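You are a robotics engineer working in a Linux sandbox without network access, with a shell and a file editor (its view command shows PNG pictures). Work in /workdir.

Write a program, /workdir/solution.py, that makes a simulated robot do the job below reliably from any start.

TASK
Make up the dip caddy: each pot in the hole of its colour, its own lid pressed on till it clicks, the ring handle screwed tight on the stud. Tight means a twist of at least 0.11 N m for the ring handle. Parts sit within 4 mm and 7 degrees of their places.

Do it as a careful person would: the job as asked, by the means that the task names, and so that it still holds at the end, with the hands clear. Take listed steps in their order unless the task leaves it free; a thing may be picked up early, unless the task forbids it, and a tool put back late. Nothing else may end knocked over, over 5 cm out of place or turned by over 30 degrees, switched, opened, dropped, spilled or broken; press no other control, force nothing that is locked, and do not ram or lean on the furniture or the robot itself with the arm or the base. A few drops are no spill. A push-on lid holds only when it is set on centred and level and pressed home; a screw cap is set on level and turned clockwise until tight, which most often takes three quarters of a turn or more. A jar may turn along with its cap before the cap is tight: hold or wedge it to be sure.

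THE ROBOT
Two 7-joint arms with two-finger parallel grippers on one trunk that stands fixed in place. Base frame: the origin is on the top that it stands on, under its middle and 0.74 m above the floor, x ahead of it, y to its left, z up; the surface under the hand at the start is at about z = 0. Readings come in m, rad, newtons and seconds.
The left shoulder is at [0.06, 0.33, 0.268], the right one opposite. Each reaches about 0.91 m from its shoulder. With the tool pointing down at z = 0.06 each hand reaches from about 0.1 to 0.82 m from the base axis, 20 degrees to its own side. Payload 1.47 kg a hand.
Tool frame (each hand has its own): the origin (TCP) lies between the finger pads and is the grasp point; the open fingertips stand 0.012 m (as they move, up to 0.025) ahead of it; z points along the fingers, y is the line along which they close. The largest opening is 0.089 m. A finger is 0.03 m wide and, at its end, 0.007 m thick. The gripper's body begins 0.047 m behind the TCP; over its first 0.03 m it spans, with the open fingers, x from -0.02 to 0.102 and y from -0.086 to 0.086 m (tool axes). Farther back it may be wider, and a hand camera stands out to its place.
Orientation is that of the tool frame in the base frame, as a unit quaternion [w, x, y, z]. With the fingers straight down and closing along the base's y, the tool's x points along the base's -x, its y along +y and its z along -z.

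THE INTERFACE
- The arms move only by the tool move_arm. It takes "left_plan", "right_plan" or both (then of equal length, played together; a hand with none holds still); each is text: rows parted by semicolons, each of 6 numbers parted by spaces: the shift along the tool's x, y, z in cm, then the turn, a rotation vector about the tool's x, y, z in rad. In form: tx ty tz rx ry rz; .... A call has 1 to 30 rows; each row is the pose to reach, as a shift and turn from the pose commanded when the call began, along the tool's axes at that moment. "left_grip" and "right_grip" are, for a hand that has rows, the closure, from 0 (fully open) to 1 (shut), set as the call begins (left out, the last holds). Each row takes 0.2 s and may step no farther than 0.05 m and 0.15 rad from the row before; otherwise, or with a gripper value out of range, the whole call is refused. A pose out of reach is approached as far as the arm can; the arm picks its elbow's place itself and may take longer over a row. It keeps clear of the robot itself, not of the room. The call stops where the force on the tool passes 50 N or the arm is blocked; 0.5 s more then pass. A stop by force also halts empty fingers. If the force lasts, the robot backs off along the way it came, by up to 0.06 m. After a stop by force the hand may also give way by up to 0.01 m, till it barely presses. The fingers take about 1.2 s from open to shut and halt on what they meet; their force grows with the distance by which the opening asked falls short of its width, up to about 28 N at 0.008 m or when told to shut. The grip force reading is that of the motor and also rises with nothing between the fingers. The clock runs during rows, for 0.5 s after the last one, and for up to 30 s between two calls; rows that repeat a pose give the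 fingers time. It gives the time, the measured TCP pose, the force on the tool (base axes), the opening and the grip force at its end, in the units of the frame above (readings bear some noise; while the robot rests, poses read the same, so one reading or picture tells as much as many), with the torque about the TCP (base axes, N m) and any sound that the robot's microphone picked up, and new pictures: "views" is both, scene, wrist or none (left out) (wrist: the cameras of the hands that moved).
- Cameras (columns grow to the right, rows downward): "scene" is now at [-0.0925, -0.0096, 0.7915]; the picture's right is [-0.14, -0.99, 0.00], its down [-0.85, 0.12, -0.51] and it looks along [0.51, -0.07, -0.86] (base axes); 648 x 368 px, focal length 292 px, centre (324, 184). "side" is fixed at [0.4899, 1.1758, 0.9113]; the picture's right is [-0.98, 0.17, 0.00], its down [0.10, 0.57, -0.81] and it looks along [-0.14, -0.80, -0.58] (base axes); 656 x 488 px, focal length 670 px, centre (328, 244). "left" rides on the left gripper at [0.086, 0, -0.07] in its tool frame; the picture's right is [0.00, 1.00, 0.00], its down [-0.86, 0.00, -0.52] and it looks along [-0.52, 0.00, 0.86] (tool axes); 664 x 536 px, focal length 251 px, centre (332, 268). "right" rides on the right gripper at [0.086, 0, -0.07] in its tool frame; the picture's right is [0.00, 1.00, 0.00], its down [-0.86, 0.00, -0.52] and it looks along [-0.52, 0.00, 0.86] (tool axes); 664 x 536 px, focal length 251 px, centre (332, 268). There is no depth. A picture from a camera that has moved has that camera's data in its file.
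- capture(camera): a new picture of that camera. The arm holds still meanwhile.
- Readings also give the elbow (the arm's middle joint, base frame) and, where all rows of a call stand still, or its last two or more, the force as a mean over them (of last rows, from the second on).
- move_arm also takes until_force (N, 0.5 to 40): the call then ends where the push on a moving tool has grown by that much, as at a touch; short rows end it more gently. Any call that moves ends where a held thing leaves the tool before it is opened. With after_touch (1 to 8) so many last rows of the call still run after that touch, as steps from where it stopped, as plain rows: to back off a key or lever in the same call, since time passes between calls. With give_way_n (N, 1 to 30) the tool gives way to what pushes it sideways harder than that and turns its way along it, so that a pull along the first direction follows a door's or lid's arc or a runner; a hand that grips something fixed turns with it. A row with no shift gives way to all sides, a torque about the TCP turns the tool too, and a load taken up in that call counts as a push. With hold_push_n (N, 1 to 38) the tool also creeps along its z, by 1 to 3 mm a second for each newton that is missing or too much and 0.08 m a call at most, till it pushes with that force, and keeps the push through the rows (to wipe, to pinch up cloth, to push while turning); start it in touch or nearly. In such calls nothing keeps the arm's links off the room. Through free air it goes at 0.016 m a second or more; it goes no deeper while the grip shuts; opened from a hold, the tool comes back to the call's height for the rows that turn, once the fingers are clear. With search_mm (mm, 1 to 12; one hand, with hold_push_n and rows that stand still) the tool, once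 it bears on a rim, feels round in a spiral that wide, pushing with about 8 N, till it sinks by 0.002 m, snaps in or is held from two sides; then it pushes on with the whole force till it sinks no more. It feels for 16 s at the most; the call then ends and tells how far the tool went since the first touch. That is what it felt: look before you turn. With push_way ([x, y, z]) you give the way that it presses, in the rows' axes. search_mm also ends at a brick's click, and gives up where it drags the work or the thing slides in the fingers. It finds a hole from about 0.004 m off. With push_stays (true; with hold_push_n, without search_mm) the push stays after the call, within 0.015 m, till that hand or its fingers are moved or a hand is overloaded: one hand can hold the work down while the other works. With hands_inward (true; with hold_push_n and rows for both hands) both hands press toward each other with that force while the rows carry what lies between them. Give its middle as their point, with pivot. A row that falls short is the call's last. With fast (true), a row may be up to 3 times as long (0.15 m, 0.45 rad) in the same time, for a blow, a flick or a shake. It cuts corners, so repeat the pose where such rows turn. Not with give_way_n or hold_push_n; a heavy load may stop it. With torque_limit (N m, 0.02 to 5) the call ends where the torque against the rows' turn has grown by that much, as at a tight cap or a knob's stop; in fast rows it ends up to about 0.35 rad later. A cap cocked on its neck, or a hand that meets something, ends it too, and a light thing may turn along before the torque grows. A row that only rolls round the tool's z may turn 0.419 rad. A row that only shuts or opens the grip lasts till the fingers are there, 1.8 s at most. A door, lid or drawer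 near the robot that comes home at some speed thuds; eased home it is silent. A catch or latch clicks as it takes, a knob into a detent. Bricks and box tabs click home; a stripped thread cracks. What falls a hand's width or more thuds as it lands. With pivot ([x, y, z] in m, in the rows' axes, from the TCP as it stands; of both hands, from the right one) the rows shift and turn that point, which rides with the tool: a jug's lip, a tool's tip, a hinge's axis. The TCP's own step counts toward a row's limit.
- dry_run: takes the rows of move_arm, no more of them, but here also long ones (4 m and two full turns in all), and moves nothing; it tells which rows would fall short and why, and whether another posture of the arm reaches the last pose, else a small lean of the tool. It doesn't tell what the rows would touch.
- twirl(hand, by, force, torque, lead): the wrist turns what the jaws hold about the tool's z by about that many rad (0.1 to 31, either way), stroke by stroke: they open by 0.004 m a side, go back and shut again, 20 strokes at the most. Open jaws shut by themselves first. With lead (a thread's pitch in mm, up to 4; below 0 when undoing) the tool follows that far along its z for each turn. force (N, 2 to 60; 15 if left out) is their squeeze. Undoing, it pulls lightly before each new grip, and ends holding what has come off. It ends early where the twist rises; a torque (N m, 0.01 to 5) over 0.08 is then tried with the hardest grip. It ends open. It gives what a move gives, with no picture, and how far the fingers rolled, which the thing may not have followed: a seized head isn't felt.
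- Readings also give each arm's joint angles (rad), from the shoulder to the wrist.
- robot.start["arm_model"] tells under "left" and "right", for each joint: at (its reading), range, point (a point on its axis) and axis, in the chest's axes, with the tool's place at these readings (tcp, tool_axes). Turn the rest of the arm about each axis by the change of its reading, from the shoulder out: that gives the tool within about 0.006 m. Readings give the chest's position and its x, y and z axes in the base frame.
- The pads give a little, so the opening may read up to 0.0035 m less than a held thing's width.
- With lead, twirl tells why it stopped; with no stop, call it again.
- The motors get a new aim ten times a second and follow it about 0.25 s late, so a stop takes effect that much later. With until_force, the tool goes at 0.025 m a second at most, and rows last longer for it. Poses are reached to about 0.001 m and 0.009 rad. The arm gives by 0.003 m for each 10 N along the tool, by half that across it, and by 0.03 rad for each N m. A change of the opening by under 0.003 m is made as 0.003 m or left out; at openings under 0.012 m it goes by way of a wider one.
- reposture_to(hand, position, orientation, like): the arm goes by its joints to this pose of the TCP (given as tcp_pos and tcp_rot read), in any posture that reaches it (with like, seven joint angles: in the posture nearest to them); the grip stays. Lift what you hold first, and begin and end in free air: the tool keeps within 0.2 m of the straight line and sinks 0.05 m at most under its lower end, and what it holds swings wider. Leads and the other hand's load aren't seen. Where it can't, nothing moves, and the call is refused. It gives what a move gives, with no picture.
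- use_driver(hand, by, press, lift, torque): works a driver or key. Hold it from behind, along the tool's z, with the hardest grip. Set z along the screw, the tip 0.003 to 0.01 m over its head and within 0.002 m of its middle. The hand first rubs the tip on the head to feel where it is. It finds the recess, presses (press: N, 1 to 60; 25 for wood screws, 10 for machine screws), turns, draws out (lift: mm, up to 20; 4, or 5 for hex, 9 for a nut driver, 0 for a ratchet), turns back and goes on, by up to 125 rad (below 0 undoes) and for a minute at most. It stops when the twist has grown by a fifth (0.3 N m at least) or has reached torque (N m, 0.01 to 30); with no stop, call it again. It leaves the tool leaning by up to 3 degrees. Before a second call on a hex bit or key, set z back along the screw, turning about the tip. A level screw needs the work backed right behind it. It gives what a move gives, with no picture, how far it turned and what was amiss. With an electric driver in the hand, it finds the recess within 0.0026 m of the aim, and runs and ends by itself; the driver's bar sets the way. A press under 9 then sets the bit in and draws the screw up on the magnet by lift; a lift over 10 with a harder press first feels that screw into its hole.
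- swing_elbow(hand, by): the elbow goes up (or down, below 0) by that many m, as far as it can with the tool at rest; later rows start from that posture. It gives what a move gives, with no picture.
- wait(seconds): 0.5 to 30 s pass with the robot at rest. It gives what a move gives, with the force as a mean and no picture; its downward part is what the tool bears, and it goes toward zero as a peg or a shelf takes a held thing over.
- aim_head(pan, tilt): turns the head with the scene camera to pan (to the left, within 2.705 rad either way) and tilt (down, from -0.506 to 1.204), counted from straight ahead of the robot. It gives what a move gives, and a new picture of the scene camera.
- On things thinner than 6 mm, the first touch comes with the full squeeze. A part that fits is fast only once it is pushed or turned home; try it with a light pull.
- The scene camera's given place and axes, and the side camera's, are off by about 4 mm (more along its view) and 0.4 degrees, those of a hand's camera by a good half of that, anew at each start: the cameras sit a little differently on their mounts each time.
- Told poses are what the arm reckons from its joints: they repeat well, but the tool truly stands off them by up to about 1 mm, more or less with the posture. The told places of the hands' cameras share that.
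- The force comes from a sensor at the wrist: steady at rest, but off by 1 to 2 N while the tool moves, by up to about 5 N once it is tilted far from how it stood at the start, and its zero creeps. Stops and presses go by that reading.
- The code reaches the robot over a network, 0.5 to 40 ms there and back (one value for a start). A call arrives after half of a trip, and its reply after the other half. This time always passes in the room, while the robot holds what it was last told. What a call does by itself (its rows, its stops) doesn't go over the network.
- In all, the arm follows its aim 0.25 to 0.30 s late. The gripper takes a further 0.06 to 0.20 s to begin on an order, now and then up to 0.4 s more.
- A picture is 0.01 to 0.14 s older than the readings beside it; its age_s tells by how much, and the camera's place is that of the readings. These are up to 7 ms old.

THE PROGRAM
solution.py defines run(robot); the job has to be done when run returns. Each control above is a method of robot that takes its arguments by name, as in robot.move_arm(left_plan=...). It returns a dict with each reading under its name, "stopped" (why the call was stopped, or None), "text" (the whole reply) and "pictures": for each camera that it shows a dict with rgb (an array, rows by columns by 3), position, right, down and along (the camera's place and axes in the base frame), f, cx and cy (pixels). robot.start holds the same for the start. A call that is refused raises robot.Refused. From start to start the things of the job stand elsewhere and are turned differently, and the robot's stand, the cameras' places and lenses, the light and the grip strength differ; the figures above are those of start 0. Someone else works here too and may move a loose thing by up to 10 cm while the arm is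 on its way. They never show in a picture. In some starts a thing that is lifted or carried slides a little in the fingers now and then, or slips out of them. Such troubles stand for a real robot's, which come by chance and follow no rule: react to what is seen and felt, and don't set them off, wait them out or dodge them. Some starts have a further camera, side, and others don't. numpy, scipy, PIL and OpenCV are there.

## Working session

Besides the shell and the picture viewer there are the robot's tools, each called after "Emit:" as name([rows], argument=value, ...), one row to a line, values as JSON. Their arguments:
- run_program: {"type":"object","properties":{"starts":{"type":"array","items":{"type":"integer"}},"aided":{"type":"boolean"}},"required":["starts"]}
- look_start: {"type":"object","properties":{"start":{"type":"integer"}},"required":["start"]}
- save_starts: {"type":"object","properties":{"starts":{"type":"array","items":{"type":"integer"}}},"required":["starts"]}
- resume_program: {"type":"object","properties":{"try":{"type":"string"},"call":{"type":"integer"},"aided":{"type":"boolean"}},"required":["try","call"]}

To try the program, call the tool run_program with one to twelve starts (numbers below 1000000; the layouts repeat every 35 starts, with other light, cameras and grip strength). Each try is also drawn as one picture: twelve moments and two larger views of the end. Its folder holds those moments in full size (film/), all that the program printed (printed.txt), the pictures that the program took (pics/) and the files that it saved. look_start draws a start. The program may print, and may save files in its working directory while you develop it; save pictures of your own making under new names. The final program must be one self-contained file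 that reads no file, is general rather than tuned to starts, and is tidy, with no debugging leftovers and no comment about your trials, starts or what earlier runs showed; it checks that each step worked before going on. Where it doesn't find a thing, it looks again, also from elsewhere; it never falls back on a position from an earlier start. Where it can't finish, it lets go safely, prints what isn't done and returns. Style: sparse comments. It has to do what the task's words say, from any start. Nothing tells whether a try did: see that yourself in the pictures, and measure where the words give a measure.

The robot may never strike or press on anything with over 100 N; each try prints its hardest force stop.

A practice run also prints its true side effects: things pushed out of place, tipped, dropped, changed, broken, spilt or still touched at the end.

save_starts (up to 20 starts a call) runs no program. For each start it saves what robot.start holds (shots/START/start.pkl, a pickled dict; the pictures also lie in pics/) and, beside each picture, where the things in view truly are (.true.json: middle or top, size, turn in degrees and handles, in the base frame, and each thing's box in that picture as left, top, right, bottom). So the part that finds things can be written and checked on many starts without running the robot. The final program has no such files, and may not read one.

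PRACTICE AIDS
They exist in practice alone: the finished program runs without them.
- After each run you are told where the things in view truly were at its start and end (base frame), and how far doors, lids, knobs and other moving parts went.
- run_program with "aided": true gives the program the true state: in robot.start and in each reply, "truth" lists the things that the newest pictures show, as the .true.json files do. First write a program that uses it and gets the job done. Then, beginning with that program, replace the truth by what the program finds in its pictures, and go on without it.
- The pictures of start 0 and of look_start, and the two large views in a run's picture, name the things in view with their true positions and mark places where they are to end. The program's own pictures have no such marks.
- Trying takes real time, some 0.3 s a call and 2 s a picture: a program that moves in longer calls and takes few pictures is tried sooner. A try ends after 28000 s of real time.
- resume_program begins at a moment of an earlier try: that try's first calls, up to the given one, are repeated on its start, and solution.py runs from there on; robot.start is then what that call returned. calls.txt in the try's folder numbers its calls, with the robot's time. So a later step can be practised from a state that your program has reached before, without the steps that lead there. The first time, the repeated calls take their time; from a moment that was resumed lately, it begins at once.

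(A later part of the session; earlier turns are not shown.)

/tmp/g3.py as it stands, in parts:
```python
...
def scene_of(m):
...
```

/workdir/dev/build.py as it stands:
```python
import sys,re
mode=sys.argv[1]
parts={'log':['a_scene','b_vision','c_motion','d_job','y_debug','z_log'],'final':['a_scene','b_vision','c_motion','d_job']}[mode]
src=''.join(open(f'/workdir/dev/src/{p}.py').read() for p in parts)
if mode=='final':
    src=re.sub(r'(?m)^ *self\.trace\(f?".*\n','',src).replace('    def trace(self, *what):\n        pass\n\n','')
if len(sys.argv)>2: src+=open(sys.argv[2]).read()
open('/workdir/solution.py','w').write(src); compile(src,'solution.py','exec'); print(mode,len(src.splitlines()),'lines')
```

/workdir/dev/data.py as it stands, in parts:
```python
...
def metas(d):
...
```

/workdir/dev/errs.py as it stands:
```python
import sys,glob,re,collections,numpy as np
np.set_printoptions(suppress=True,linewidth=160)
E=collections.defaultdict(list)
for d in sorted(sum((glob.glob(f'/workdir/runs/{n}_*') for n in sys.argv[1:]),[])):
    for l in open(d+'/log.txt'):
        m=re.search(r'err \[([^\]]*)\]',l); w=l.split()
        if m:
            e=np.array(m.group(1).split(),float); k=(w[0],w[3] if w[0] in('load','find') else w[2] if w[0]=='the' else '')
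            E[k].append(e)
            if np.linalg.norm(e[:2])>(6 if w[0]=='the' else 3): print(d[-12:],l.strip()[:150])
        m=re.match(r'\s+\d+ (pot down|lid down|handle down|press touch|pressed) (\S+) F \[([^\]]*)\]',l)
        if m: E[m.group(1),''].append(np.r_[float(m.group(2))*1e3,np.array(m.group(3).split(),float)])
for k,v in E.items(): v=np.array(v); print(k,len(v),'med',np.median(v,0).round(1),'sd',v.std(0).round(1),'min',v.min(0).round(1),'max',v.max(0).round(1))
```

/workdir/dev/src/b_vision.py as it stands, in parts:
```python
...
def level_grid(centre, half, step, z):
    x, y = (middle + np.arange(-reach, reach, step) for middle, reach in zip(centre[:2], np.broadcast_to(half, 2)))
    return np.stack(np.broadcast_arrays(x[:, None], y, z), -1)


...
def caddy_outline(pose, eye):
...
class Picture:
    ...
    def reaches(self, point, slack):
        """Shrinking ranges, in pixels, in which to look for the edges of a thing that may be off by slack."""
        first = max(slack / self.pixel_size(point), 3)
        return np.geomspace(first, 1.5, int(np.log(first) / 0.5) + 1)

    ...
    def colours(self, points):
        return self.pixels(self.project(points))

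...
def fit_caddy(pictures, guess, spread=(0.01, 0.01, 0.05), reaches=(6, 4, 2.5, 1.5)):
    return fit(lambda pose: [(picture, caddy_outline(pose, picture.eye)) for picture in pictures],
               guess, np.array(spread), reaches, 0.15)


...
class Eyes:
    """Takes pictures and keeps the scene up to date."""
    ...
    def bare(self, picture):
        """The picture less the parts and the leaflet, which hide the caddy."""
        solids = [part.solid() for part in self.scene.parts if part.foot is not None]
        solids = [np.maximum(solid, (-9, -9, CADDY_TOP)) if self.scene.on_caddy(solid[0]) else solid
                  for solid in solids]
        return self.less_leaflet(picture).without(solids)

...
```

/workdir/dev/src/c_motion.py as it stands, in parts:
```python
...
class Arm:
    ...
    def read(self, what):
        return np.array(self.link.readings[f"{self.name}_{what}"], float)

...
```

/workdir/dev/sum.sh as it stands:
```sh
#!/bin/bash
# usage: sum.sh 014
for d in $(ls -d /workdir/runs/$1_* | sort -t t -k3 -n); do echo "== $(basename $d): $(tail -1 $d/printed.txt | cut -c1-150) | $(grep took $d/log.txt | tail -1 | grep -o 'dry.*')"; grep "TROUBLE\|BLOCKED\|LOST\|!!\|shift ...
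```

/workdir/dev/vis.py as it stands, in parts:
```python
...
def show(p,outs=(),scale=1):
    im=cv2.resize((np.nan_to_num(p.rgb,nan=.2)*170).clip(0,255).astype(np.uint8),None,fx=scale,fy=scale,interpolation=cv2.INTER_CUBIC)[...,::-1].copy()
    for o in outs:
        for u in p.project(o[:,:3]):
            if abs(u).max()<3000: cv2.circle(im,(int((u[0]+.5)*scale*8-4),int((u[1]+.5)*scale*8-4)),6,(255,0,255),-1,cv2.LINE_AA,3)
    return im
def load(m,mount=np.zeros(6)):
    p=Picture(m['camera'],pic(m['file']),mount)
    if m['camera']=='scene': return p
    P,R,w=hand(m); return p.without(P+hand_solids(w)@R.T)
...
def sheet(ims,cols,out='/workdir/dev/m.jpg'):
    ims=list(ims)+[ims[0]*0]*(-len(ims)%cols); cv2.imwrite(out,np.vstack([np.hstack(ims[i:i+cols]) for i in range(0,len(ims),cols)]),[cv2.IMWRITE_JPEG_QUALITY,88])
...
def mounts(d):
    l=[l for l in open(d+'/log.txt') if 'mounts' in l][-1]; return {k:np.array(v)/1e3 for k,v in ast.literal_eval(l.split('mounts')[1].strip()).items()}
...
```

```bash
cd /workdir && dev/sum.sh 051 150 10 | grep -v "held thing left"; python3 dev/errs.py 051 | grep -v "^0\?51_"
```

```text
== 051_start1016: The caddy is made up. | dry 94 real 777
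   WARN anchor moved [-3.1 -0.8 -3.5]
TROUBLE 577 s: the ring handle does not go into its place
TROUBLE 607 s: the ring handle is not where it was
== 051_start2000: The caddy is made up. | dry 73 real 663
== 051_start2001: The caddy is made up. | dry 90 real 763
TROUBLE 136 s: the fingers did not shut on the red pot
TROUBLE 140 s: the red pot is not below the hand
== 051_start2002: The caddy is made up. | dry 72 real 681
TROUBLE 221 s: the yellow pot is not where it was
== 051_start2003: The caddy is made up. | dry 69 real 634
== 051_start2004: The caddy is made up. | dry 114 real 711
   BLOCKED 501 the right hand did not get there: it fell short goal r 0.15 b -62 z 0.09 tw 69 p 55
== 051_start2005: The caddy is made up. | dry 85 real 703
TROUBLE 109 s: the fingers did not shut on the white pot
TROUBLE 112 s: the white pot is not where it was
== 051_start2006: The caddy is made up. | dry 119 real 680
TROUBLE 182 s: the fingers did not shut on the orange pot
TROUBLE 185 s: the orange pot is not where it was
== 051_start2007: The caddy is made up. | dry 92 real 824
   LOST the brown pot [0.194 0.074 0.119] 0.044
TROUBLE 206 s: the brown pot slipped out of the fingers
== 051_start2008: The caddy is made up. | dry 112 real 654
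   BLOCKED 208 the left hand did not get there: it fell short goal r 0.45 b -55 z 0.10 tw -44 p -12
   BLOCKED 212 the left hand did not get there: it fell short goal r 0.45 b -55 z 0.10 tw -64 p -12
== 051_start2009: The caddy is made up. | dry 67 real 649
== 051_start2010: The caddy is made up. | dry 162 real 737
('the', 'pot') 84 med [-0.1  0.4  0. ] sd [1.1 0.8 0. ] min [-2.9 -1.2 -0.2] max [ 2.2  3.3 -0. ]
('the', 'lid') 84 med [-0.2 -0.2  0. ] sd [0.8 0.8 0. ] min [-1.9 -2.9 -0. ] max [ 1.9  1.6 -0. ]
('the', 'handle') 14 med [ 0.  -0.6  0. ] sd [1.4 0.9 0. ] min [-2.5 -1.5  0. ] max [2.9 1.1 0. ]
('find', 'pot') 153 med [0. 0. 0.] sd [0.6 1.2 0. ] min [ -1.5 -13.1  -0.2] max [1.9 1.7 0. ]
('load', 'pot') 74 med [ 0.   0.  -0.2] sd [2.3 3.3 0.5] min [-1.4 -1.5 -1.4] max [19.1 28.   1.7]
('caddy', '') 301 med [-0.2  0.1] sd [0.5 0.6] min [-3.1 -1. ] max [0.6 1.4]
('pot down', '') 72 med [-0.2  0.   0.   0.3] sd [0.5 0.4 0.3 0.4] min [-0.8 -0.9 -0.6 -1.2] max [2.  0.8 0.8 1. ]
('find', 'lid') 144 med [-0.1  0.1  0. ] sd [0.6 0.6 0. ] min [-1.5 -1.6  0. ] max [1.4 1.4 0. ]
('load', 'lid') 72 med [-0.1  0.1  0.3] sd [0.6 0.6 0.4] min [-1.5 -1.3 -0.4] max [1.1 1.4 1.3]
('lid down', '') 74 med [0.  0.  0.1 0.7] sd [0.9 0.4 0.5 0.5] min [-1.5 -0.6 -0.8 -0.7] max [4.8 1.  1.3 1.8]
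('press touch', '') 72 med [-0.1  0.1  0.   0.9] sd [0.3 0.4 0.5 0.4] min [-0.5 -0.7 -0.8  0. ] max [0.8 1.1 1.4 2. ]
('pressed', '') 72 med [-2.  -2.6 -3.1 19.6] sd [0.3 1.4 2.5 3.7] min [-2.8 -6.1 -6.9 13.5] max [-1.1  0.2  5.5 27.5]
('find', 'handle') 30 med [0.2 0.4 0. ] sd [0.9 0.9 0. ] min [-1.8 -1.2  0. ] max [1.8 2.8 0. ]
('load', 'handle') 43 med [ 0.   0.5 -0.2] sd [1.8 1.4 0.8] min [-6.7 -4.2 -2.6] max [2.6 3.  0.8]
('handle down', '') 20 med [-0.8 -0.2  0.6 -0.6] sd [4.2 1.5 1.5 1.2] min [-5.7 -2.8 -3.4 -3. ] max [7.2 2.9 4.  2.1]
```

```bash
cd /workdir && sed -n '/took the ring handle/,/stroke/p' runs/051_start1016/log.txt | cut -c1-130 | head -40; grep -B8 -A8 "anchor moved" runs/051_start1016/log.txt | cut -c1-130; grep -A32 "LOST" runs/051_start2007/log.txt | grep -v "^      the" | cut -c1-150
```

```text
512 took the ring handle right r 0.31 twist -60 pitch 55 w 0.008 dry 82 real 661
   load the ring handle moved [-0.2 -0.5  0.3] err [-1.8  0.6 -0.4] tilt 0
   find the ring handle True [ 0.341   0.0952 -0.    ] moved [ 1.3 -1.3 -0. ] err [-1.  -0.8 -0. ] tilt 0
540 took the ring handle right r 0.51 twist 13 pitch 0 w 0.0057 dry 85 real 690
   load the ring handle moved [ 0.1 -0.4  0. ] err [-0.6 -1.3 -0.2] tilt 0
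   load the ring handle moved [0. 0. 0.] err [-0.6  1.8 -2.5] tilt 4
   caddy [ 1.1  0.1 -1.2] err [-1.7 -0.1]
   550 handle felt -0.0015 F [-0.4  0.8 -0.5] M [-0.12 -0.08  0.01]
   556 handle down 0.0071 F [-0.5  0.8 -0.5] M [-0.12 -0.08  0.01]
   558 handle down 0.0070 F [-0.6  0.9 -0.5] M [-0.11 -0.1   0.01]
   561 handle down 0.0067 F [-0.6  0.8 -0.5] M [-0.11 -0.1   0.01]
   564 handle down 0.0072 F [-0.6  0.9 -0.4] M [-0.14 -0.09  0.01]
   567 handle down 0.0068 F [-0.4  0.9 -0.5] M [-0.14 -0.12  0.01]
   570 handle down 0.0070 F [-0.6  1.  -0.9] M [-0.12 -0.12  0.01]
   573 handle down 0.0071 F [-0.7  0.9 -0.6] M [-0.12 -0.12  0.01]
   576 handle down 0.0068 F [-0.6  1.1 -0.5] M [-0.15 -0.12  0.  ]
TROUBLE 577 s: the ring handle does not go into its place
   load the ring handle moved [-7.1  0.2  0.1] err [-3.1 -3.6 -1.4] tilt 3
   find the ring handle True [ 0.3411  0.0761 -0.    ] moved [ 0.1  0.8 -0. ] err [ 0.1  0.1 -0. ] tilt 0
TROUBLE 607 s: the ring handle is not where it was
   find the ring handle True [ 0.3409  0.0755 -0.    ] moved [-0.2 -0.7 -0. ] err [-0.1 -0.5 -0. ] tilt 0
618 took the ring handle left r 0.38 twist -79 pitch 0 w 0.0057 dry 94 real 777
   load the ring handle moved [0.  0.5 0.1] err [-0.1  0.5 -0.2] tilt 1
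   load the ring handle moved [0. 0. 0.] err [ 0.2 -0.1 -0.2] tilt 0
   caddy [1.2 0.2 1.6] err [-1.6 -0. ]
   628 handle felt 0.0003 F [0.4 0.4 1.3] M [-0.08  0.01 -0.01]
   635 handle down -0.0008 F [ 2.7 -0.3 -1.3] M [-0.16 -0.01  0.03]
   644 stroke 1.07 None -0.0010 F [2.5 1.  2.8] M [-0.05  0.03  0.02]
   402 lid down -0.0001 F [-0.5  1.1  0.1] M [-0.16 -0.07  0.  ]
   caddy [-0.5  0.  -2.1] err [-0.2  0.5]
   find the orange lid True [ 0.3985 -0.1996  0.041 ] moved [-0.4  0.2  0. ] err [-1.5  0.4  0. ] tilt 0
   411 press touch -0.0004 F [-0.5  0.8  0.4] M [-0.13 -0.09  0.  ]
   414 pressed -0.0020 F [-6.1 -2.  23.3] M [-0.27  0.11  0.01]
   find the brown lid True [ 0.1517 -0.1433  0.    ] moved [-0.9 -0.5  0. ] err [-0.3 -1.3  0. ] tilt 0
428 took the brown lid right r 0.21 twist -4 pitch 0 w 0.0547 dry 74 real 566
   load the brown lid moved [ 0.1 -0.5 -0.1] err [-1.3 -0.4 -0.3] tilt 0
   WARN anchor moved [-3.1 -0.8 -3.5]
   caddy [0. 0. 0.] err [-2.8 -0.3]
   436 lid down 0.0048 F [-0.5  0.8 -0.6] M [-0.11 -0.07  0.  ]
   439 lid down 0.0046 F [-0.4  0.9 -0.7] M [-0.12 -0.05  0.  ]
   442 lid down 0.0001 F [-0.6  1.   0.5] M [-0.15 -0.03  0.01]
   caddy [-0.3  0.2  0.1] err [-3.1 -0.1]
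   find the brown lid True [ 0.3937 -0.1201  0.041 ] moved [-0.9  0.2 -0. ] err [-1.3 -0.1 -0. ] tilt 0
   451 press touch -0.0003 F [-0.6  0.8  0. ] M [-0.14 -0.1   0.01]
   453 pressed -0.0021 F [-3.5 -2.8 17.1] M [-0.24  0.    0.  ]
   LOST the brown pot [0.194 0.074 0.119] 0.044
TROUBLE 206 s: the brown pot slipped out of the fingers
STOCK 251 pics 9 caddy [ 0.2901 -0.0504 -0.002 ] leaflet [ 0.581 -0.051 -0.005] missing []
      holes {'white': (0.044, 0.08), 'red': (0.044, 0.0), 'green': (0.044, -0.08), 'orange': (-0.044, 0.08), 'brown': (-0.044, 0.0), 'yellow': (-0.044
   find the brown pot True [0.0755 0.1961 0.0193] moved [-1.9 -0.4  0. ] err [-0.1  0.7 -0.2] tilt 82
290 took the brown pot left r 0.10 twist -24 pitch -24 w 0.0473 dry 46 real 411
   load the brown pot moved [-1.2  1.3  0.9] err [19.1 28.  -0.5] tilt 82
   find the brown pot True [0.2549 0.1834 0.0193] moved [-2.1  4.4  0. ] err [-1.4 -0.9 -0.2] tilt 82
312 took the brown pot left r 0.23 twist 78 pitch 48 w 0.0468 dry 49 real 437
   load the brown pot moved [0. 0. 0.] err [2.6 0.4 1.7] tilt 8
   find the brown pot True [ 0.3194  0.2297 -0.    ] moved [-1.2 -0.4 -0. ] err [ 0.4 -0.3 -0. ] tilt 0
332 took the brown pot left r 0.28 twist 6 pitch 0 w 0.0473 dry 52 real 460
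   load the brown pot moved [0.5 0.2 0.5] err [ 0.1 -0.  -0.3] tilt 0
   caddy [-0.   0.3  0.5] err [0.4 0. ]
   340 pot down 0.0020 F [ 0.5 -0.5 -0.2] M [0.07 0.05 0.  ]
   caddy [-0.2 -0.1  0.7] err [ 0.2 -0.4]
   find the brown pot True [ 0.2445 -0.051   0.006 ] moved [-0.7 -0.1 -0. ] err [ 0.5  0.  -0. ] tilt 0
   find the yellow pot True [ 0.3464  0.1292 -0.    ] moved [ 0.   0.2 -0. ] err [ 0.4 -0.8 -0. ] tilt 0
355 took the yellow pot left r 0.35 twist -10 pitch 0 w 0.0468 dry 56 real 487
   load the yellow pot moved [ 1.  -0.   1.1] err [ 0.1 -1.5  0.7] tilt 4
```

```bash
cd /workdir && cat > /tmp/a1.py <<'E'
exec(open('/tmp/g3.py').read().split('n=bad=0')[0])
d='runs/051_start1016'; mt=mounts(d)
L=open(d+'/log.txt').readline(); anchor=np.array(L.split('caddy [')[1].split(']')[0].split(),float); leaf=np.array(L.split('leaflet [')[1].split(']')[0].split(),float)
ims=[]
for m in metas(d):
    if m['tag']!='aim' or m['camera']=='scene' or m['readings']['clock']<380: continue
    p=load(m,mt[m['camera']]); sc=scene_of(m); sc.leaflet=leaf; E=Eyes(None,sc)
    v=[E.bare(p)]; reaches=p.reaches(np.r_[anchor[:2],0],0.0025)
    seen=np.isfinite(v[0].colours(caddy_outline(anchor,p.eye)[:,:3])).mean()
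    pose,match=fit_caddy(v,anchor,(0.0015,0.0015,0.01),reaches)
    fits=[fit_caddy(v,g,reaches=reaches) for g in anchor+level_grid((0,0),0.01,0.004,0).reshape(-1,3)+(0.002,0.002,0)]
    p2,m2=max(fits,key=lambda f:f[1])
    print(round(m['readings']['clock']),m['part'],f'seen {seen:.2f} match {match:.2f}',((pose-anchor)*1e3).round(1),f'free {m2:.2f}',((p2-anchor)*1e3).round(1))
    if 430<m['readings']['clock']<450: ims.append(show(v[0],[caddy_outline(pose,p.eye)],1))
sheet(ims,2)
E
python3 /tmp/a1.py; grep -c "anchor moved" runs/0[3-5]*/log.txt | grep -v ":0"
```

```text
397 the orange lid seen 0.32 match 0.69 [-1.1 -0.1 -4. ] free 0.70 [-1.1 -0.1 -4.2]
406 the orange lid seen 0.38 match 0.73 [-1.   0.  -3.9] free 0.73 [-1.1  0.  -4.1]
431 the brown lid seen 0.30 match 0.57 [-0.3 -0.6 -3.2] free 0.76 [-3.1 -0.8 -3.6]
445 the brown lid seen 0.37 match 0.52 [ 0.7 -0.1 -3.3] free 0.78 [-3.7 -0.4 -3.1]
478 the yellow lid seen 0.26 match 0.81 [-0.9 -0.3 -1.8] free 0.81 [-1.  -0.3 -2.1]
487 the yellow lid seen 0.31 match 0.76 [-0.5 -0.7 -2.6] free 0.76 [-0.5 -0.7 -3.1]
542 the ring handle seen 0.31 match 0.95 [-0.8 -0.5 -5.7] free 0.97 [-0.8 -0.6 -6. ]
621 the ring handle seen 0.34 match 0.90 [-0.6 -0.3 -0.8] free 0.90 [-0.6 -0.3 -0.8]
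runs/051_start1016/log.txt:1
```

View /workdir/dev/m.jpg

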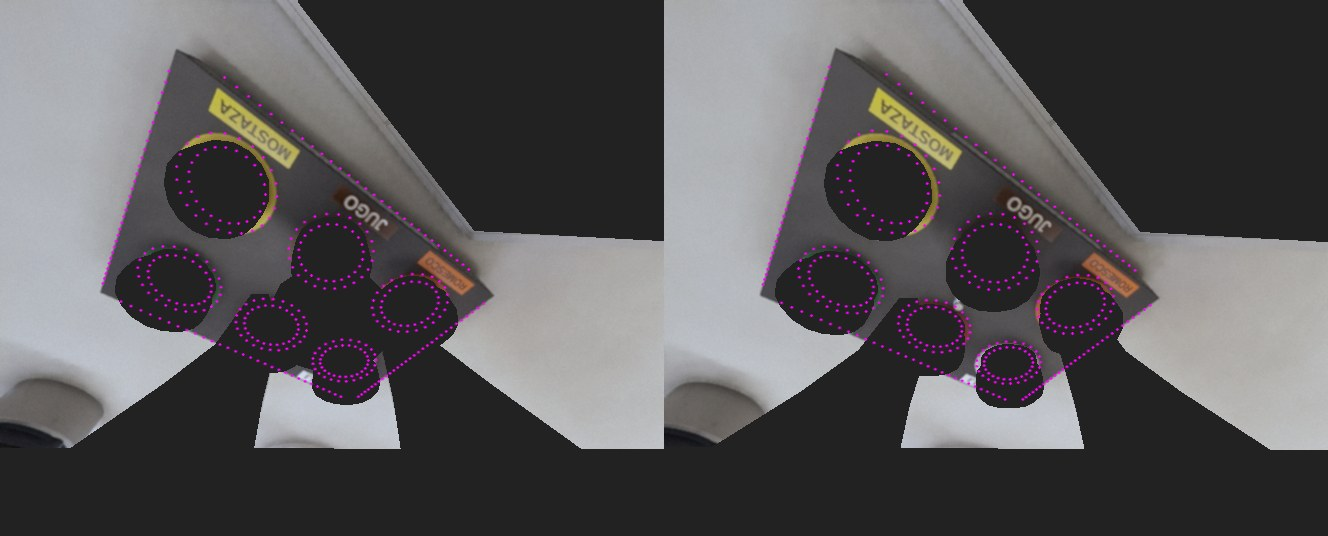

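```bash
cd /workdir && ls dev/src && wc -l dev/src/*.py && grep -n "def check_caddy" -A60 dev/src/*.py | head -120
```

```text
a_scene.py
b_vision.py
c_motion.py
d_job.py
x_truth.py
y_debug.py
z_log.py
  203 dev/src/a_scene.py
  678 dev/src/b_vision.py
  355 dev/src/c_motion.py
  543 dev/src/d_job.py
   60 dev/src/x_truth.py
   51 dev/src/y_debug.py
   88 dev/src/z_log.py
 1978 total
dev/src/b_vision.py:624:    def check_caddy(self, picture):
dev/src/b_vision.py-625-        """Weighs one close picture against the caddy's measured pose; false if it shows the caddy to be gone."""
dev/src/b_vision.py-626-        view, reaches = [self.bare(picture)], picture.reaches(np.r_[self.anchor[:2], 0], 0.0025)
dev/src/b_vision.py-627-        if np.isfinite(view[0].colours(caddy_outline(self.anchor, picture.eye)[:, :3])).mean() < 0.15:
dev/src/b_vision.py-628-            return True
dev/src/b_vision.py-629-        pose, match = fit_caddy(view, self.anchor, (0.0015, 0.0015, 0.01), reaches)
dev/src/b_vision.py-630-        if match < 0.64:
dev/src/b_vision.py-631-            guesses = self.anchor + level_grid((0, 0), 0.01, 0.004, 0).reshape(-1, 3) + (0.002, 0.002, 0)
dev/src/b_vision.py-632-            fits = [fit_caddy(view, guess, reaches=reaches) for guess in guesses]
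dev/src/b_vision.py-633-            pose, match = max(fits, key=lambda found: found[1])
dev/src/b_vision.py-634-        if match < 0.47:
dev/src/b_vision.py-635-            return False
dev/src/b_vision.py-636-        if np.linalg.norm((pose - self.anchor) * (1, 1, 0.1)) > 0.003:
dev/src/b_vision.py-637-            self.anchor = pose
dev/src/b_vision.py-638-        self.scene.set_caddy((pose + self.anchor) / 2)
dev/src/b_vision.py-639-        return True
dev/src/b_vision.py-640-
dev/src/b_vision.py-641-    def sightings(self, picture):
dev/src/b_vision.py-642-        scene, picture = self.scene, self.less_leaflet(picture)
dev/src/b_vision.py-643-        area = (picture.eye, 0.32, 0.0015) if picture.eye[2] < 0.3 else (TABLE_MIDDLE, TABLE_HALF, 0.0025)
dev/src/b_vision.py-644-        table = level_grid(*area, 0)
dev/src/b_vision.py-645-        free = (box_gap(table - UP, scene.caddy, CADDY_HALF, 0) > 0.01) & (scene.robot_gap(table) > 0.01)
dev/src/b_vision.py-646-        found = [*sight_discs(picture, "pot", table, free), *sight_discs(picture, "lid", table, free)]
dev/src/b_vision.py-647-        if not scene.handle.done:
dev/src/b_vision.py-648-            found += sight_handles(picture, table, free, scene.handle)
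dev/src/b_vision.py-649-        if any(pot.upset and not pot.done for pot in scene.pots.values()):
dev/src/b_vision.py-650-            found += sight_fallen(picture, table, free, scene.pots.values())
dev/src/b_vision.py-651-        grid = level_grid(scene.caddy, 0.18, area[2], 0)
dev/src/b_vision.py-652-        caddy = scene.on_caddy(grid)
dev/src/b_vision.py-653-        holes = np.linalg.norm(to_local(scene.caddy, grid)[:, :, None] - HOLES, axis=-1).min(-1) < HOLE_R
dev/src/b_vision.py-654-        found += sight_discs(picture, "pot", grid + HOLE_FLOOR * UP, holes)
dev/src/b_vision.py-655-        if not all(pot.done for pot in scene.pots.values()):
dev/src/b_vision.py-656-            found += sight_discs(picture, "pot", grid + CADDY_TOP * UP, caddy & ~holes)
dev/src/b_vision.py-657-        return [*found, *sight_discs(picture, "lid", grid + LID_RESTING * UP, caddy)]
dev/src/b_vision.py-658-
dev/src/b_vision.py-659-    def take_stock(self, pictures):
dev/src/b_vision.py-660-        """Finds anew all the parts that are not done with."""
dev/src/b_vision.py-661-        found = identify([seen for picture in pictures for seen in self.sightings(picture)], self.scene.parts)
dev/src/b_vision.py-662-        for part in self.scene.parts:
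dev/src/b_vision.py-663-            if not part.done:
dev/src/b_vision.py-664-                part.foot = None
dev/src/b_vision.py-665-                if part in found:
dev/src/b_vision.py-666-                    found[part].apply(part)
dev/src/b_vision.py-667-
dev/src/b_vision.py-668-    def find(self, part, picture):
dev/src/b_vision.py-669-        """Looks for a part in a close picture, and corrects the places of its neighbours."""
dev/src/b_vision.py-670-        found = identify(self.sightings(picture), self.scene.parts)
dev/src/b_vision.py-671-        for other, seen in found.items():
dev/src/b_vision.py-672-            near = other.foot is not None and np.linalg.norm(other.foot - seen.part.foot) < 0.02
dev/src/b_vision.py-673-            if other is part or (near and not other.done and picture.pixel_size(other.foot) < 0.001):
dev/src/b_vision.py-674-                seen.apply(other)
dev/src/b_vision.py-675-        if part not in found and not part.done:
dev/src/b_vision.py-676-            part.missed_at.append(part.foot)
dev/src/b_vision.py-677-            part.foot, part.upset = None, True
dev/src/b_vision.py-678-        return part in found
--
dev/src/x_truth.py:43:    def check_caddy(self, picture):
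dev/src/x_truth.py-44-        t = self.truth["black dip caddy"]; self.scene.set_caddy(np.r_[t["centre"][:2], np.radians(t["yaw"] + 90)])
dev/src/x_truth.py-45-    def find(self, part, picture):
dev/src/x_truth.py-46-        if true_name(part) not in picture:
dev/src/x_truth.py-47-            part.foot = None; return False
dev/src/x_truth.py-48-        for p in self.scene.parts:
dev/src/x_truth.py-49-            if p is part or (p.foot is not None and not p.placed and true_name(p) in picture):
dev/src/x_truth.py-50-                yaw = p.yaw
dev/src/x_truth.py-51-                p.foot, p.yaw, p.lying = true_foot(picture[true_name(p)], p)
dev/src/x_truth.py-52-                if p.kind == "handle" and not p.lying: p.yaw = yaw + wrap(2 * (p.yaw - yaw)) / 2
dev/src/x_truth.py-53-        return True
dev/src/x_truth.py-54-    def check_load(self, arm, picture):
dev/src/x_truth.py-55-        t = picture.get(true_name(arm.load))
dev/src/x_truth.py-56-        if t is None: raise Trouble("load not seen")
dev/src/x_truth.py-57-        new = (true_foot(t, arm.load)[0] - arm.position) @ arm.axes
dev/src/x_truth.py-58-        d = new - arm.load_foot
dev/src/x_truth.py-59-        if np.linalg.norm(d) > 0.003 or t["tilt"] not in (0, 1, 2, 96, 97): dbg("   load shifted", arm.load, (d * 1000).round(1), "tilt", t["tilt"])
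dev/src/x_truth.py-60-        arm.load_foot = new
```

```bash
cd /workdir && python3 dev/build.py final && python3 dev/lint.py; cp solution.py dev/final_v3.py; rm -rf dev/src_bak9; cp -r dev/src dev/src_bak9; wc -l solution.py; sed -n 1,420p solution.py
```

```text
final 1770 lines
long [] trailing []
unused def __str__
attrs never read set()
suspicious []
1770 solution.py
"""Make up the dip caddy: pots into their holes, lids pressed on, the ring handle screwed tight."""
import contextlib
import copy
import itertools
from dataclasses import dataclass, field, replace

import cv2
import numpy as np
from scipy import ndimage
from scipy.optimize import linear_sum_assignment
from scipy.spatial.transform import Rotation

COLOURS = ("white", "red", "green", "orange", "brown", "yellow")

# Sizes of the parts, m.
POT_R, POT_H, POT_TAPER, DIP_R, DIP_H = 0.0245, 0.040, np.radians(7.3), 0.0227, 0.0378
POT_EDGES = [(0.0195, -0.0005), (0.0219, 0.0205), (0.0231, 0.0311)]  # radius, height: the base and the label's edges
FALLEN_MIDDLE = 0.0218
LID_R, LID_H, LID_EDGE = 0.0277, 0.010, 0.0083
CADDY_HALF, CADDY_TOP, HOLE_FLOOR = np.array([0.092, 0.128]), 0.0243, 0.006
HOLES = np.array([(x, y) for x in (0.044, -0.044) for y in (0.08, 0.0, -0.08)])
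HOLE_R, COLLAR_R = 0.0234, 0.0306
LID_RESTING, LID_HOME = 0.041, 0.039
STUD_R, STUD_TOP, KNOB_RESTING = 0.0045, 0.037, 0.029
KNOB_R, KNOB_H, SHAFT_R = 0.0158, 0.0163, 0.003
RING_R, WIRE_R, RING_AT, HANDLE_H, HANDLE_DROOP = 0.0215, 0.0027, 0.101, 0.126, np.radians(7)
LEAFLET_HALF, LEAFLET_H, LEAFLET_LEAN = np.array([0.097, 0.21]), 0.265, np.radians(63)

SHOULDERS = {"left": np.array([0.06, 0.33, 0.268]), "right": np.array([0.06, -0.33, 0.268])}
UP = np.array([0.0, 0.0, 1.0])


class Trouble(Exception):
    """A step did not work."""


class Blocked(Trouble):
    """An arm did not get where it was sent."""


class Moved(Trouble):
    """A part is not where it was seen."""


def unit(angle):
    return np.stack([np.cos(angle), np.sin(angle), np.zeros_like(angle)], -1)


def wrap(angle):
    return (angle + np.pi) % (2 * np.pi) - np.pi


def turned(xy, angle):
    c, s = np.cos(angle), np.sin(angle)
    return np.asarray(xy) @ np.array([[c, s], [-s, c]])


def to_world(pose, xy, z):
    """Points given in the frame of a thing at pose (x, y, yaw)."""
    flat = turned(xy, pose[2]) + pose[:2]
    return np.concatenate([flat, np.broadcast_to(z, flat.shape[:-1])[..., None]], -1)


def to_local(pose, points):
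    return turned(np.asarray(points)[..., :2] - pose[:2], -pose[2])


def cylinder_gap(points, centre, radius, top):
    aside = np.hypot(points[..., 0] - centre[0], points[..., 1] - centre[1]) - radius
    return np.maximum(aside, points[..., 2] - top)


def box_gap(points, pose, half, top):
    aside = np.abs(to_local(pose, points)) - half
    flat = np.linalg.norm(np.maximum(aside, 0), axis=-1) + np.minimum(aside.max(-1), 0)
    return np.maximum(flat, points[..., 2] - top)


def rod_gap(points, start, end, radius):
    way = np.subtract(end, start)
    share = np.clip((points - start) @ way / (way @ way), 0, 1)
    return np.linalg.norm(points - start - share[..., None] * way, axis=-1) - radius


@dataclass(eq=False)
class Part:
    """A pot, a lid or the handle. Its foot is the middle of its underside; if upset, it may be found lying."""
    kind: str
    colour: str = "ring"
    foot: np.ndarray = None
    yaw: float = 0.0
    lying: bool = False
    upset: bool = False
    done: bool = False
    failures: int = 0
    missed_at: list = field(default_factory=list)

    def __str__(self):
        return f"the {self.colour} {self.kind}"

    @property
    def radius(self):
        return {"pot": POT_R, "lid": LID_R, "handle": KNOB_R}[self.kind]

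    @property
    def height(self):
        return {"pot": POT_H, "lid": LID_H, "handle": HANDLE_H}[self.kind]

    @property
    def rise(self):
        """The angle of the axis above the level."""
        return np.pi / 2 if not self.lying else POT_TAPER if self.kind == "pot" else -HANDLE_DROOP

    @property
    def axis(self):
        return unit(self.yaw) * np.cos(self.rise) + UP * np.sin(self.rise)

    @property
    def section(self):
        """Two directions across the axis; the first is level."""
        level = unit(self.yaw + np.pi / 2)
        return np.array([level, np.cross(self.axis, level)])

    def spheres(self):
        """The room that the part needs while carried, as rows of x, y, z, radius; it may slide down in the fingers."""
        if self.kind == "handle":
            along = np.array([0.01, 0.04, 0.06, RING_AT])
            return np.c_[self.foot + along[:, None] * self.axis, [0.017, 0.005, 0.005, 0.025]]
        rim = self.solid()[:16] - 0.008 * self.axis
        return np.c_[rim, np.zeros(len(rim))]

    def solid(self):
        """The corners of a prism round the part."""
        rim = unit(np.linspace(0, 2 * np.pi, 16, endpoint=False))[:, :2] @ self.section
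        top = max(self.radius, RING_R + WIRE_R) * rim + self.height * self.axis
        return self.foot + np.vstack([self.radius * rim, top])

    def gap(self, points):
        if self.lying:
            end = RING_AT if self.kind == "handle" else POT_H
            points = np.maximum(points, (-9, -9, self.foot[2]))
            return rod_gap(points, self.foot + 0.01 * self.axis, self.foot + end * self.axis, 0.025)
        radius = max(self.radius, 0.025 if self.kind == "handle" else 0)
        return cylinder_gap(points, self.foot, radius, self.foot[2] + self.height)


class Scene:
    """Where the things are, as far as they have been seen."""

    def __init__(self):
        self.pots = {colour: Part("pot", colour) for colour in COLOURS}
        self.lids = {colour: Part("lid", colour) for colour in COLOURS}
        self.handle = Part("handle", lying=True, upset=True)
        self.parts = [*self.pots.values(), *self.lids.values(), self.handle]
        self.caddy = None
        self.holes = {}
        self.leaflet = None

    def set_caddy(self, pose):
        for part in self.parts:
            if part.foot is not None and self.on_caddy(part.foot):
                part.foot = to_world(pose, to_local(self.caddy, part.foot), part.foot[2])
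        self.caddy = pose

    def hole(self, colour):
        return to_world(self.caddy, self.holes[colour], HOLE_FLOOR)

    def on_caddy(self, points):
        return (np.abs(to_local(self.caddy, points)) < CADDY_HALF).all(-1)

    def in_place(self, part):
        """Whether a pot stands in its hole, a lid lies over it, or the handle is on the stud."""
        place = self.caddy if part.kind == "handle" else self.hole(part.colour)
        return part.foot is not None and np.linalg.norm((part.foot - place)[:2]) < 0.0055

    def furniture_gap(self, points):
        """Distance to the leaflet and to the wall behind it, less a margin."""
        if self.leaflet is None:
            return np.maximum(0.36 - points[..., 0], points[..., 2] - LEAFLET_H)
        ahead = to_local(self.leaflet, points)[..., 0] + LEAFLET_HALF[0]
        face = points[..., 2] * np.cos(LEAFLET_LEAN) - ahead * np.sin(LEAFLET_LEAN)
        leaflet = np.maximum(box_gap(points, self.leaflet, LEAFLET_HALF, LEAFLET_H), face) - 0.008
        return np.minimum(leaflet, self.leaflet[0] + LEAFLET_HALF[0] + 0.01 - points[..., 0])

    @staticmethod
    def robot_gap(points):
        """Distance to the arms' columns and the head's mast."""
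        gaps = [cylinder_gap(points, (0.005, 0), 0.052, 0.08),
                box_gap(points, np.array([-0.015, 0, 0]), (0.09, 0.025), 0.11),
                rod_gap(points, (0, 0, 0.1), (-0.12, 0, 0.75), 0.022)]
        for shoulder in SHOULDERS.values():
            gaps += [cylinder_gap(points, shoulder, 0.063, 0.012), cylinder_gap(points, shoulder, 0.047, 0.32),
                     box_gap(points, np.array([shoulder[0] - 0.06, shoulder[1], 0]), (0.035, 0.028), 0.06)]
        return np.min(gaps, 0)

    def gap(self, points, skip=()):
        """Distance from each point to the nearest thing other than the table."""
        gaps = [self.furniture_gap(points), self.robot_gap(points)]
        if self.caddy is not None:
            gaps += [box_gap(points, self.caddy, CADDY_HALF, CADDY_TOP),
                     cylinder_gap(points, self.caddy, STUD_R, STUD_TOP)]
        gaps += [part.gap(points) for part in self.parts if part.foot is not None and part not in skip]
        return np.min(gaps, 0)


# Colours without glare, as multiples of the table's.
TINTS = {
    "pot": dict(white=(1.16, 1.15, 1.03), red=(0.93, 0.29, 0.21), green=(0.48, 0.72, 0.29),
                orange=(1.06, 0.59, 0.22), brown=(0.52, 0.33, 0.25), yellow=(1.05, 0.92, 0.22)),
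    "lid": dict(white=(1.13, 1.15, 1.18), red=(0.95, 0.30, 0.27), green=(0.38, 0.70, 0.43),
                orange=(1.08, 0.66, 0.17), brown=(0.50, 0.38, 0.32), yellow=(1.06, 1.01, 0.25)),
    "wall": dict(white=(1.01, 0.99, 0.90), red=(0.89, 0.66, 0.64), green=(0.70, 0.77, 0.66),
                 orange=(0.96, 0.74, 0.66), brown=(0.72, 0.66, 0.66), yellow=(0.98, 0.88, 0.66))}
# A face with more fine contrast than this bears a lid's lettering.
LETTERING = dict(white=0.11, red=0.12, green=0.12, orange=0.06, brown=0.12, yellow=0.06)
TABLE_MIDDLE, TABLE_HALF = np.array([0.26, 0.0]), np.array([0.44, 0.95])


def tint_cost(colour, tint, ceiling):
    """How far a colour is from a tint under some shade and some glare, in a picture that clips at ceiling."""
    shade, glare = np.meshgrid(np.geomspace(0.4, 2, 25), np.linspace(0, 0.9, 16) ** 2)
    shown = np.minimum((shade[..., None] * np.power(tint, 2.2) + glare[..., None]) ** (1 / 2.2), ceiling)
    return np.min((((shown - colour) / 0.04) ** 2).sum(-1) + (np.log(shade) / 0.5) ** 2 + glare / 0.2)


def level_grid(centre, half, step, z):
    x, y = (middle + np.arange(-reach, reach, step) for middle, reach in zip(centre[:2], np.broadcast_to(half, 2)))
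    return np.stack(np.broadcast_arrays(x[:, None], y, z), -1)


def peaks(score, least, apart):
    """Indices of a map's local maxima, the best first."""
    score = np.nan_to_num(score)
    found = np.argwhere((score == ndimage.maximum_filter(score, apart)) & (score > least))
    return [tuple(index) for index in found[np.argsort(-score[tuple(found.T)])]]


def edge_field(image):
    """For each pixel, a complex number: twice the angle of its gradient, of size about 1 on a clear edge."""
    smooth = cv2.GaussianBlur(image, (5, 5), 0.8)
    slope = np.nan_to_num(cv2.Sobel(smooth, -1, 1, 0) + 1j * cv2.Sobel(smooth, -1, 0, 1)) / 8
    energy = (np.abs(slope) ** 2).sum(-1)
    around = np.maximum(energy, 1.5 * cv2.GaussianBlur(energy, (0, 0), 1.5))
    return (slope ** 2).sum(-1) / (around + 0.018 ** 2)


# An outline has rows of a point, its tangent, and the change of colour from its left to its right.
ANY, PALER, GREYER = np.zeros(3), np.full(3, 0.58), np.array([-1, -1, 2])


def circle(centre, radius, change=ANY, count=48, plane=np.eye(3)[:2]):
    angle = np.linspace(0, 2 * np.pi, count, endpoint=False)
    outward, tangent = unit(angle)[:, :2] @ plane, unit(angle + np.pi / 2)[:, :2] @ plane
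    return np.c_[centre + radius * outward, tangent, np.tile(change, (count, 1))]


def line(start, end, count, change=ANY):
    return np.c_[np.linspace(start, end, count), np.tile(np.r_[end - start, change], (count, 1))]


def tube_outline(spine, radius, eye):
    aside = np.cross(spine[:, 3:6], eye - spine[:, :3])
    aside = np.pad(radius * aside / np.linalg.norm(aside, axis=1, keepdims=True), ((0, 0), (0, 6)))
    return np.vstack([spine + aside, spine - aside])


def silhouette(corners, picture, change, count=32):
    """The outline of a convex solid."""
    pixels = picture.project(corners).astype(np.float32)
    hull = corners[cv2.convexHull(pixels, clockwise=True, returnPoints=False).ravel()]
    sides = np.roll(hull, -1, 0) - hull
    ends = np.r_[0, np.linalg.norm(sides, axis=1).cumsum()]
    share, side = np.modf(np.interp(np.arange(count) / count * ends[-1], ends, np.arange(len(ends))))
    side = side.astype(int)
    return np.c_[hull[side] + share[:, None] * sides[side], sides[side], np.tile(change, (count, 1))]


def drum_outline(foot, axis, radius, height, eye):
    """The rims of a solid cylinder as far as they show from eye."""
    sight = eye - foot - axis * ((eye - foot) @ axis)
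    plane = np.array([sight, np.cross(axis, sight)]) / np.linalg.norm(sight)
    facing = circle(0, 1)[:, 0] * np.linalg.norm(sight) > 1.3 * radius
    above = (eye - foot) @ axis
    return np.vstack([circle(foot + along * axis, radius, plane=plane)[facing | (side * (above - along) > 0)]
                      for along, side in ((0, -1), (height, 1))])


def disc_outline(kind, foot, picture):
    if kind == "lid":
        return drum_outline(foot - 0.0008 * UP, UP, LID_R, LID_EDGE + 0.0008, picture.eye)
    # The rim hides the near edge of the dip, so that the edge seen is higher there.
    bearing = np.arctan2(*(picture.eye - foot)[1::-1])
    plane = np.array([unit(bearing) + 0.055 * UP, unit(bearing + np.pi / 2)])
    face = picture.colours(circle(foot + DIP_H * UP, DIP_R / 2)[:, :3])
    bleached = (face > picture.ceiling * (0.96, 0.96, 0.8)).all(1).sum() > np.isfinite(face[:, 0]).sum() / 2
    return circle(foot + DIP_H * UP, DIP_R, -PALER if bleached else GREYER, plane=plane)


def wall_outline(pot, eye):
    """The edges that go round a pot, where its wall faces the eye, and its two sides."""
    foot, axis = pot.foot, pot.axis
    above = (eye - foot) @ axis
    sight = eye - foot - above * axis
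    plane = np.array([sight, np.cross(axis, sight)]) / np.linalg.norm(sight)
    (base, low), (waist, high) = POT_EDGES[:2]
    facing = np.clip((base + (waist - base) * (above - low) / (high - low)) / np.linalg.norm(sight), -1, 1)
    shown = circle(0, 1)[:, 0] > facing
    edges = [circle(foot + z * axis, radius, plane=plane)[shown | (above < z < 0)] for radius, z in POT_EDGES]
    sides = [line(foot + base * way, foot + waist * way + high * axis, 7)[1:]
             for way in unit(np.arccos(facing) * np.array([1, -1]))[:, :2] @ plane]
    dip = [circle(foot + DIP_H * axis, DIP_R, plane=plane)[shown | (above > POT_H)]] if pot.lying else []
    return np.vstack(edges + sides + dip)


def pot_outline(pot, picture):
    """An upright pot from close by: its dip, and what the rim leaves in view of its wall."""
    rim = np.vstack([circle(pot.foot + z * UP, POT_R)[:, :3] for z in (POT_H - 0.003, POT_H)])
    wall = [row for row in wall_outline(pot, picture.eye) if not picture.covers(rim, row[:3])]
    return np.vstack([disc_outline("pot", pot.foot, picture), *wall])


def caddy_outline(pose, eye):
    corners = to_world(pose, CADDY_HALF * [(1, 1), (-1, 1), (-1, -1), (1, -1)], 0)
    sides = []
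    for start, end in zip(corners, np.roll(corners, -1, 0)):
        top = UP * CADDY_TOP * (np.cross(end - start, eye - start)[2] > 0)
        sides.append(line(start + top, end + top, 34, PALER)[2:-2])
    return np.vstack(sides + [circle(hole, radius, change, 24) for hole in to_world(pose, HOLES, CADDY_TOP)
                              for radius, change in ((HOLE_R, PALER), (COLLAR_R, -PALER))])


def knob_outline(handle, picture):
    rims = [circle(handle.foot + along * handle.axis, KNOB_R, plane=handle.section)[:, :3] for along in (0, KNOB_H)]
    return silhouette(np.vstack(rims), picture, PALER)


def stem_outline(handle, eye):
    foot, axis = handle.foot, handle.axis
    plane = np.array([axis, unit(handle.yaw + handle.lying * np.pi / 2)])
    ring = circle(foot + RING_AT * axis, RING_R, count=18, plane=plane)
    return np.vstack([tube_outline(line(foot + 0.03 * axis, foot + 0.072 * axis, 10), SHAFT_R, eye),
                      tube_outline(ring, WIRE_R, eye)])


def turned_outline(outline, pivot, angle):
    points = to_world(np.r_[pivot[:2], angle], outline[:, :2] - pivot[:2], outline[:, 2])
    return np.c_[points, turned(outline[:, 3:5], angle), outline[:, 5:]]


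def leaflet_corners(pose):
    low = LEAFLET_HALF * [(-1, 1), (-1, -1)]
    high = low[::-1] + (LEAFLET_H / np.tan(LEAFLET_LEAN), 0)
    return np.vstack([to_world(pose, low, 0), to_world(pose, high, LEAFLET_H)])


def leaflet_outline(pose):
    corners = leaflet_corners(pose)
    return np.vstack([line(start, end, 16)[1:-1] for start, end in zip(corners, np.roll(corners, -1, 0))])


def hand_solids(width):
    """What a hand's camera sees of the hand, as convex solids in the tool frame."""
    tip, half = tip_ahead(width), width / 2
    sections = ((tip - 0.001, 0.001, 0.007), (tip - 0.03, 0.001, 0.012),
                (tip - 0.045, 0, 0.022), (-0.047, -0.002, 0.04))
    fingers = [[(x, side * (half + y), z) for x in (-0.015, 0.015) for z, *ys in pair for y in ys]
               for side in (-1, 1) for pair in zip(sections, sections[1:])]
    return np.array(fingers + [list(itertools.product((-0.03, 0.02), (-0.1, 0.1), (-0.043, -0.07)))])


class Picture:
    """A picture whose colours are multiples of the table's; they are NaN where the view is blocked."""

    def __init__(self, camera, data, mount):
        self.camera = camera
        rgb = data["rgb"].astype(np.float32)
        some = rgb[:400:3, ::3].reshape(-1, 3) + 1
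        hue, table = some / some.mean(1, keepdims=True), np.array([1.04, 1.02, 0.94])
        for tolerance in (0.08, 0.04):
            pale = (np.abs(hue - table / table.mean()).max(1) < tolerance) & (some.mean(1) > 110)
            table = np.median(some[pale], axis=0) if pale.sum() > 100 else 170 * table / table.mean()
        self.rgb, self.ceiling = rgb / table.astype(np.float32), 254 / table
        self.field = edge_field(self.rgb)
        self.focal, self.centre = data["f"], np.array([data["cx"], data["cy"]]) - 0.5
        self.told_eye = np.array(data["position"], float)
        self.told_axes = Rotation.from_matrix(np.c_[data["right"], data["down"], data["along"]]).as_matrix()
        self.remount(mount)

    def remount(self, mount):
        """Corrects the camera's place by a shift and a turn in its own axes."""
        self.eye = self.told_eye + self.told_axes @ mount[:3]
        self.axes = self.told_axes @ Rotation.from_rotvec(mount[3:]).as_matrix()
        return self

    def without(self, solids):
        """A copy in which convex solids, each given by its corners, block the view."""
        other = copy.copy(self)
        blocked = np.zeros(self.rgb.shape[:2], np.uint8)
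        for corners in solids:
            cv2.fillConvexPoly(blocked, self.hull(corners), 1)
        other.rgb = np.where(cv2.dilate(blocked, np.ones((5, 5)))[..., None], np.float32(np.nan), self.rgb)
        return other

    def project(self, points):
        seen = (points - self.eye) @ self.axes
        return self.centre + self.focal * seen[..., :2] / np.maximum(seen[..., 2:], 0.01)

    def hull(self, corners):
        """The pixels that bound a convex solid, as far as it lies before the camera."""
        depth = (corners - self.eye) @ self.axes[:, 2] - 0.01
        ahead = depth > 0
        if not ahead.any():
            return np.full((3, 1, 2), -99, np.int32)
        share = (depth[ahead, None] / (depth[ahead, None] - depth[~ahead]))[..., None]
        cuts = (1 - share) * corners[ahead, None] + share * corners[~ahead]
        return cv2.convexHull(self.project(np.vstack([corners[ahead], *cuts])).round().astype(np.int32))

    def covers(self, corners, point):
        return cv2.pointPolygonTest(self.hull(corners), tuple(self.project(point)), False) >= 0
```

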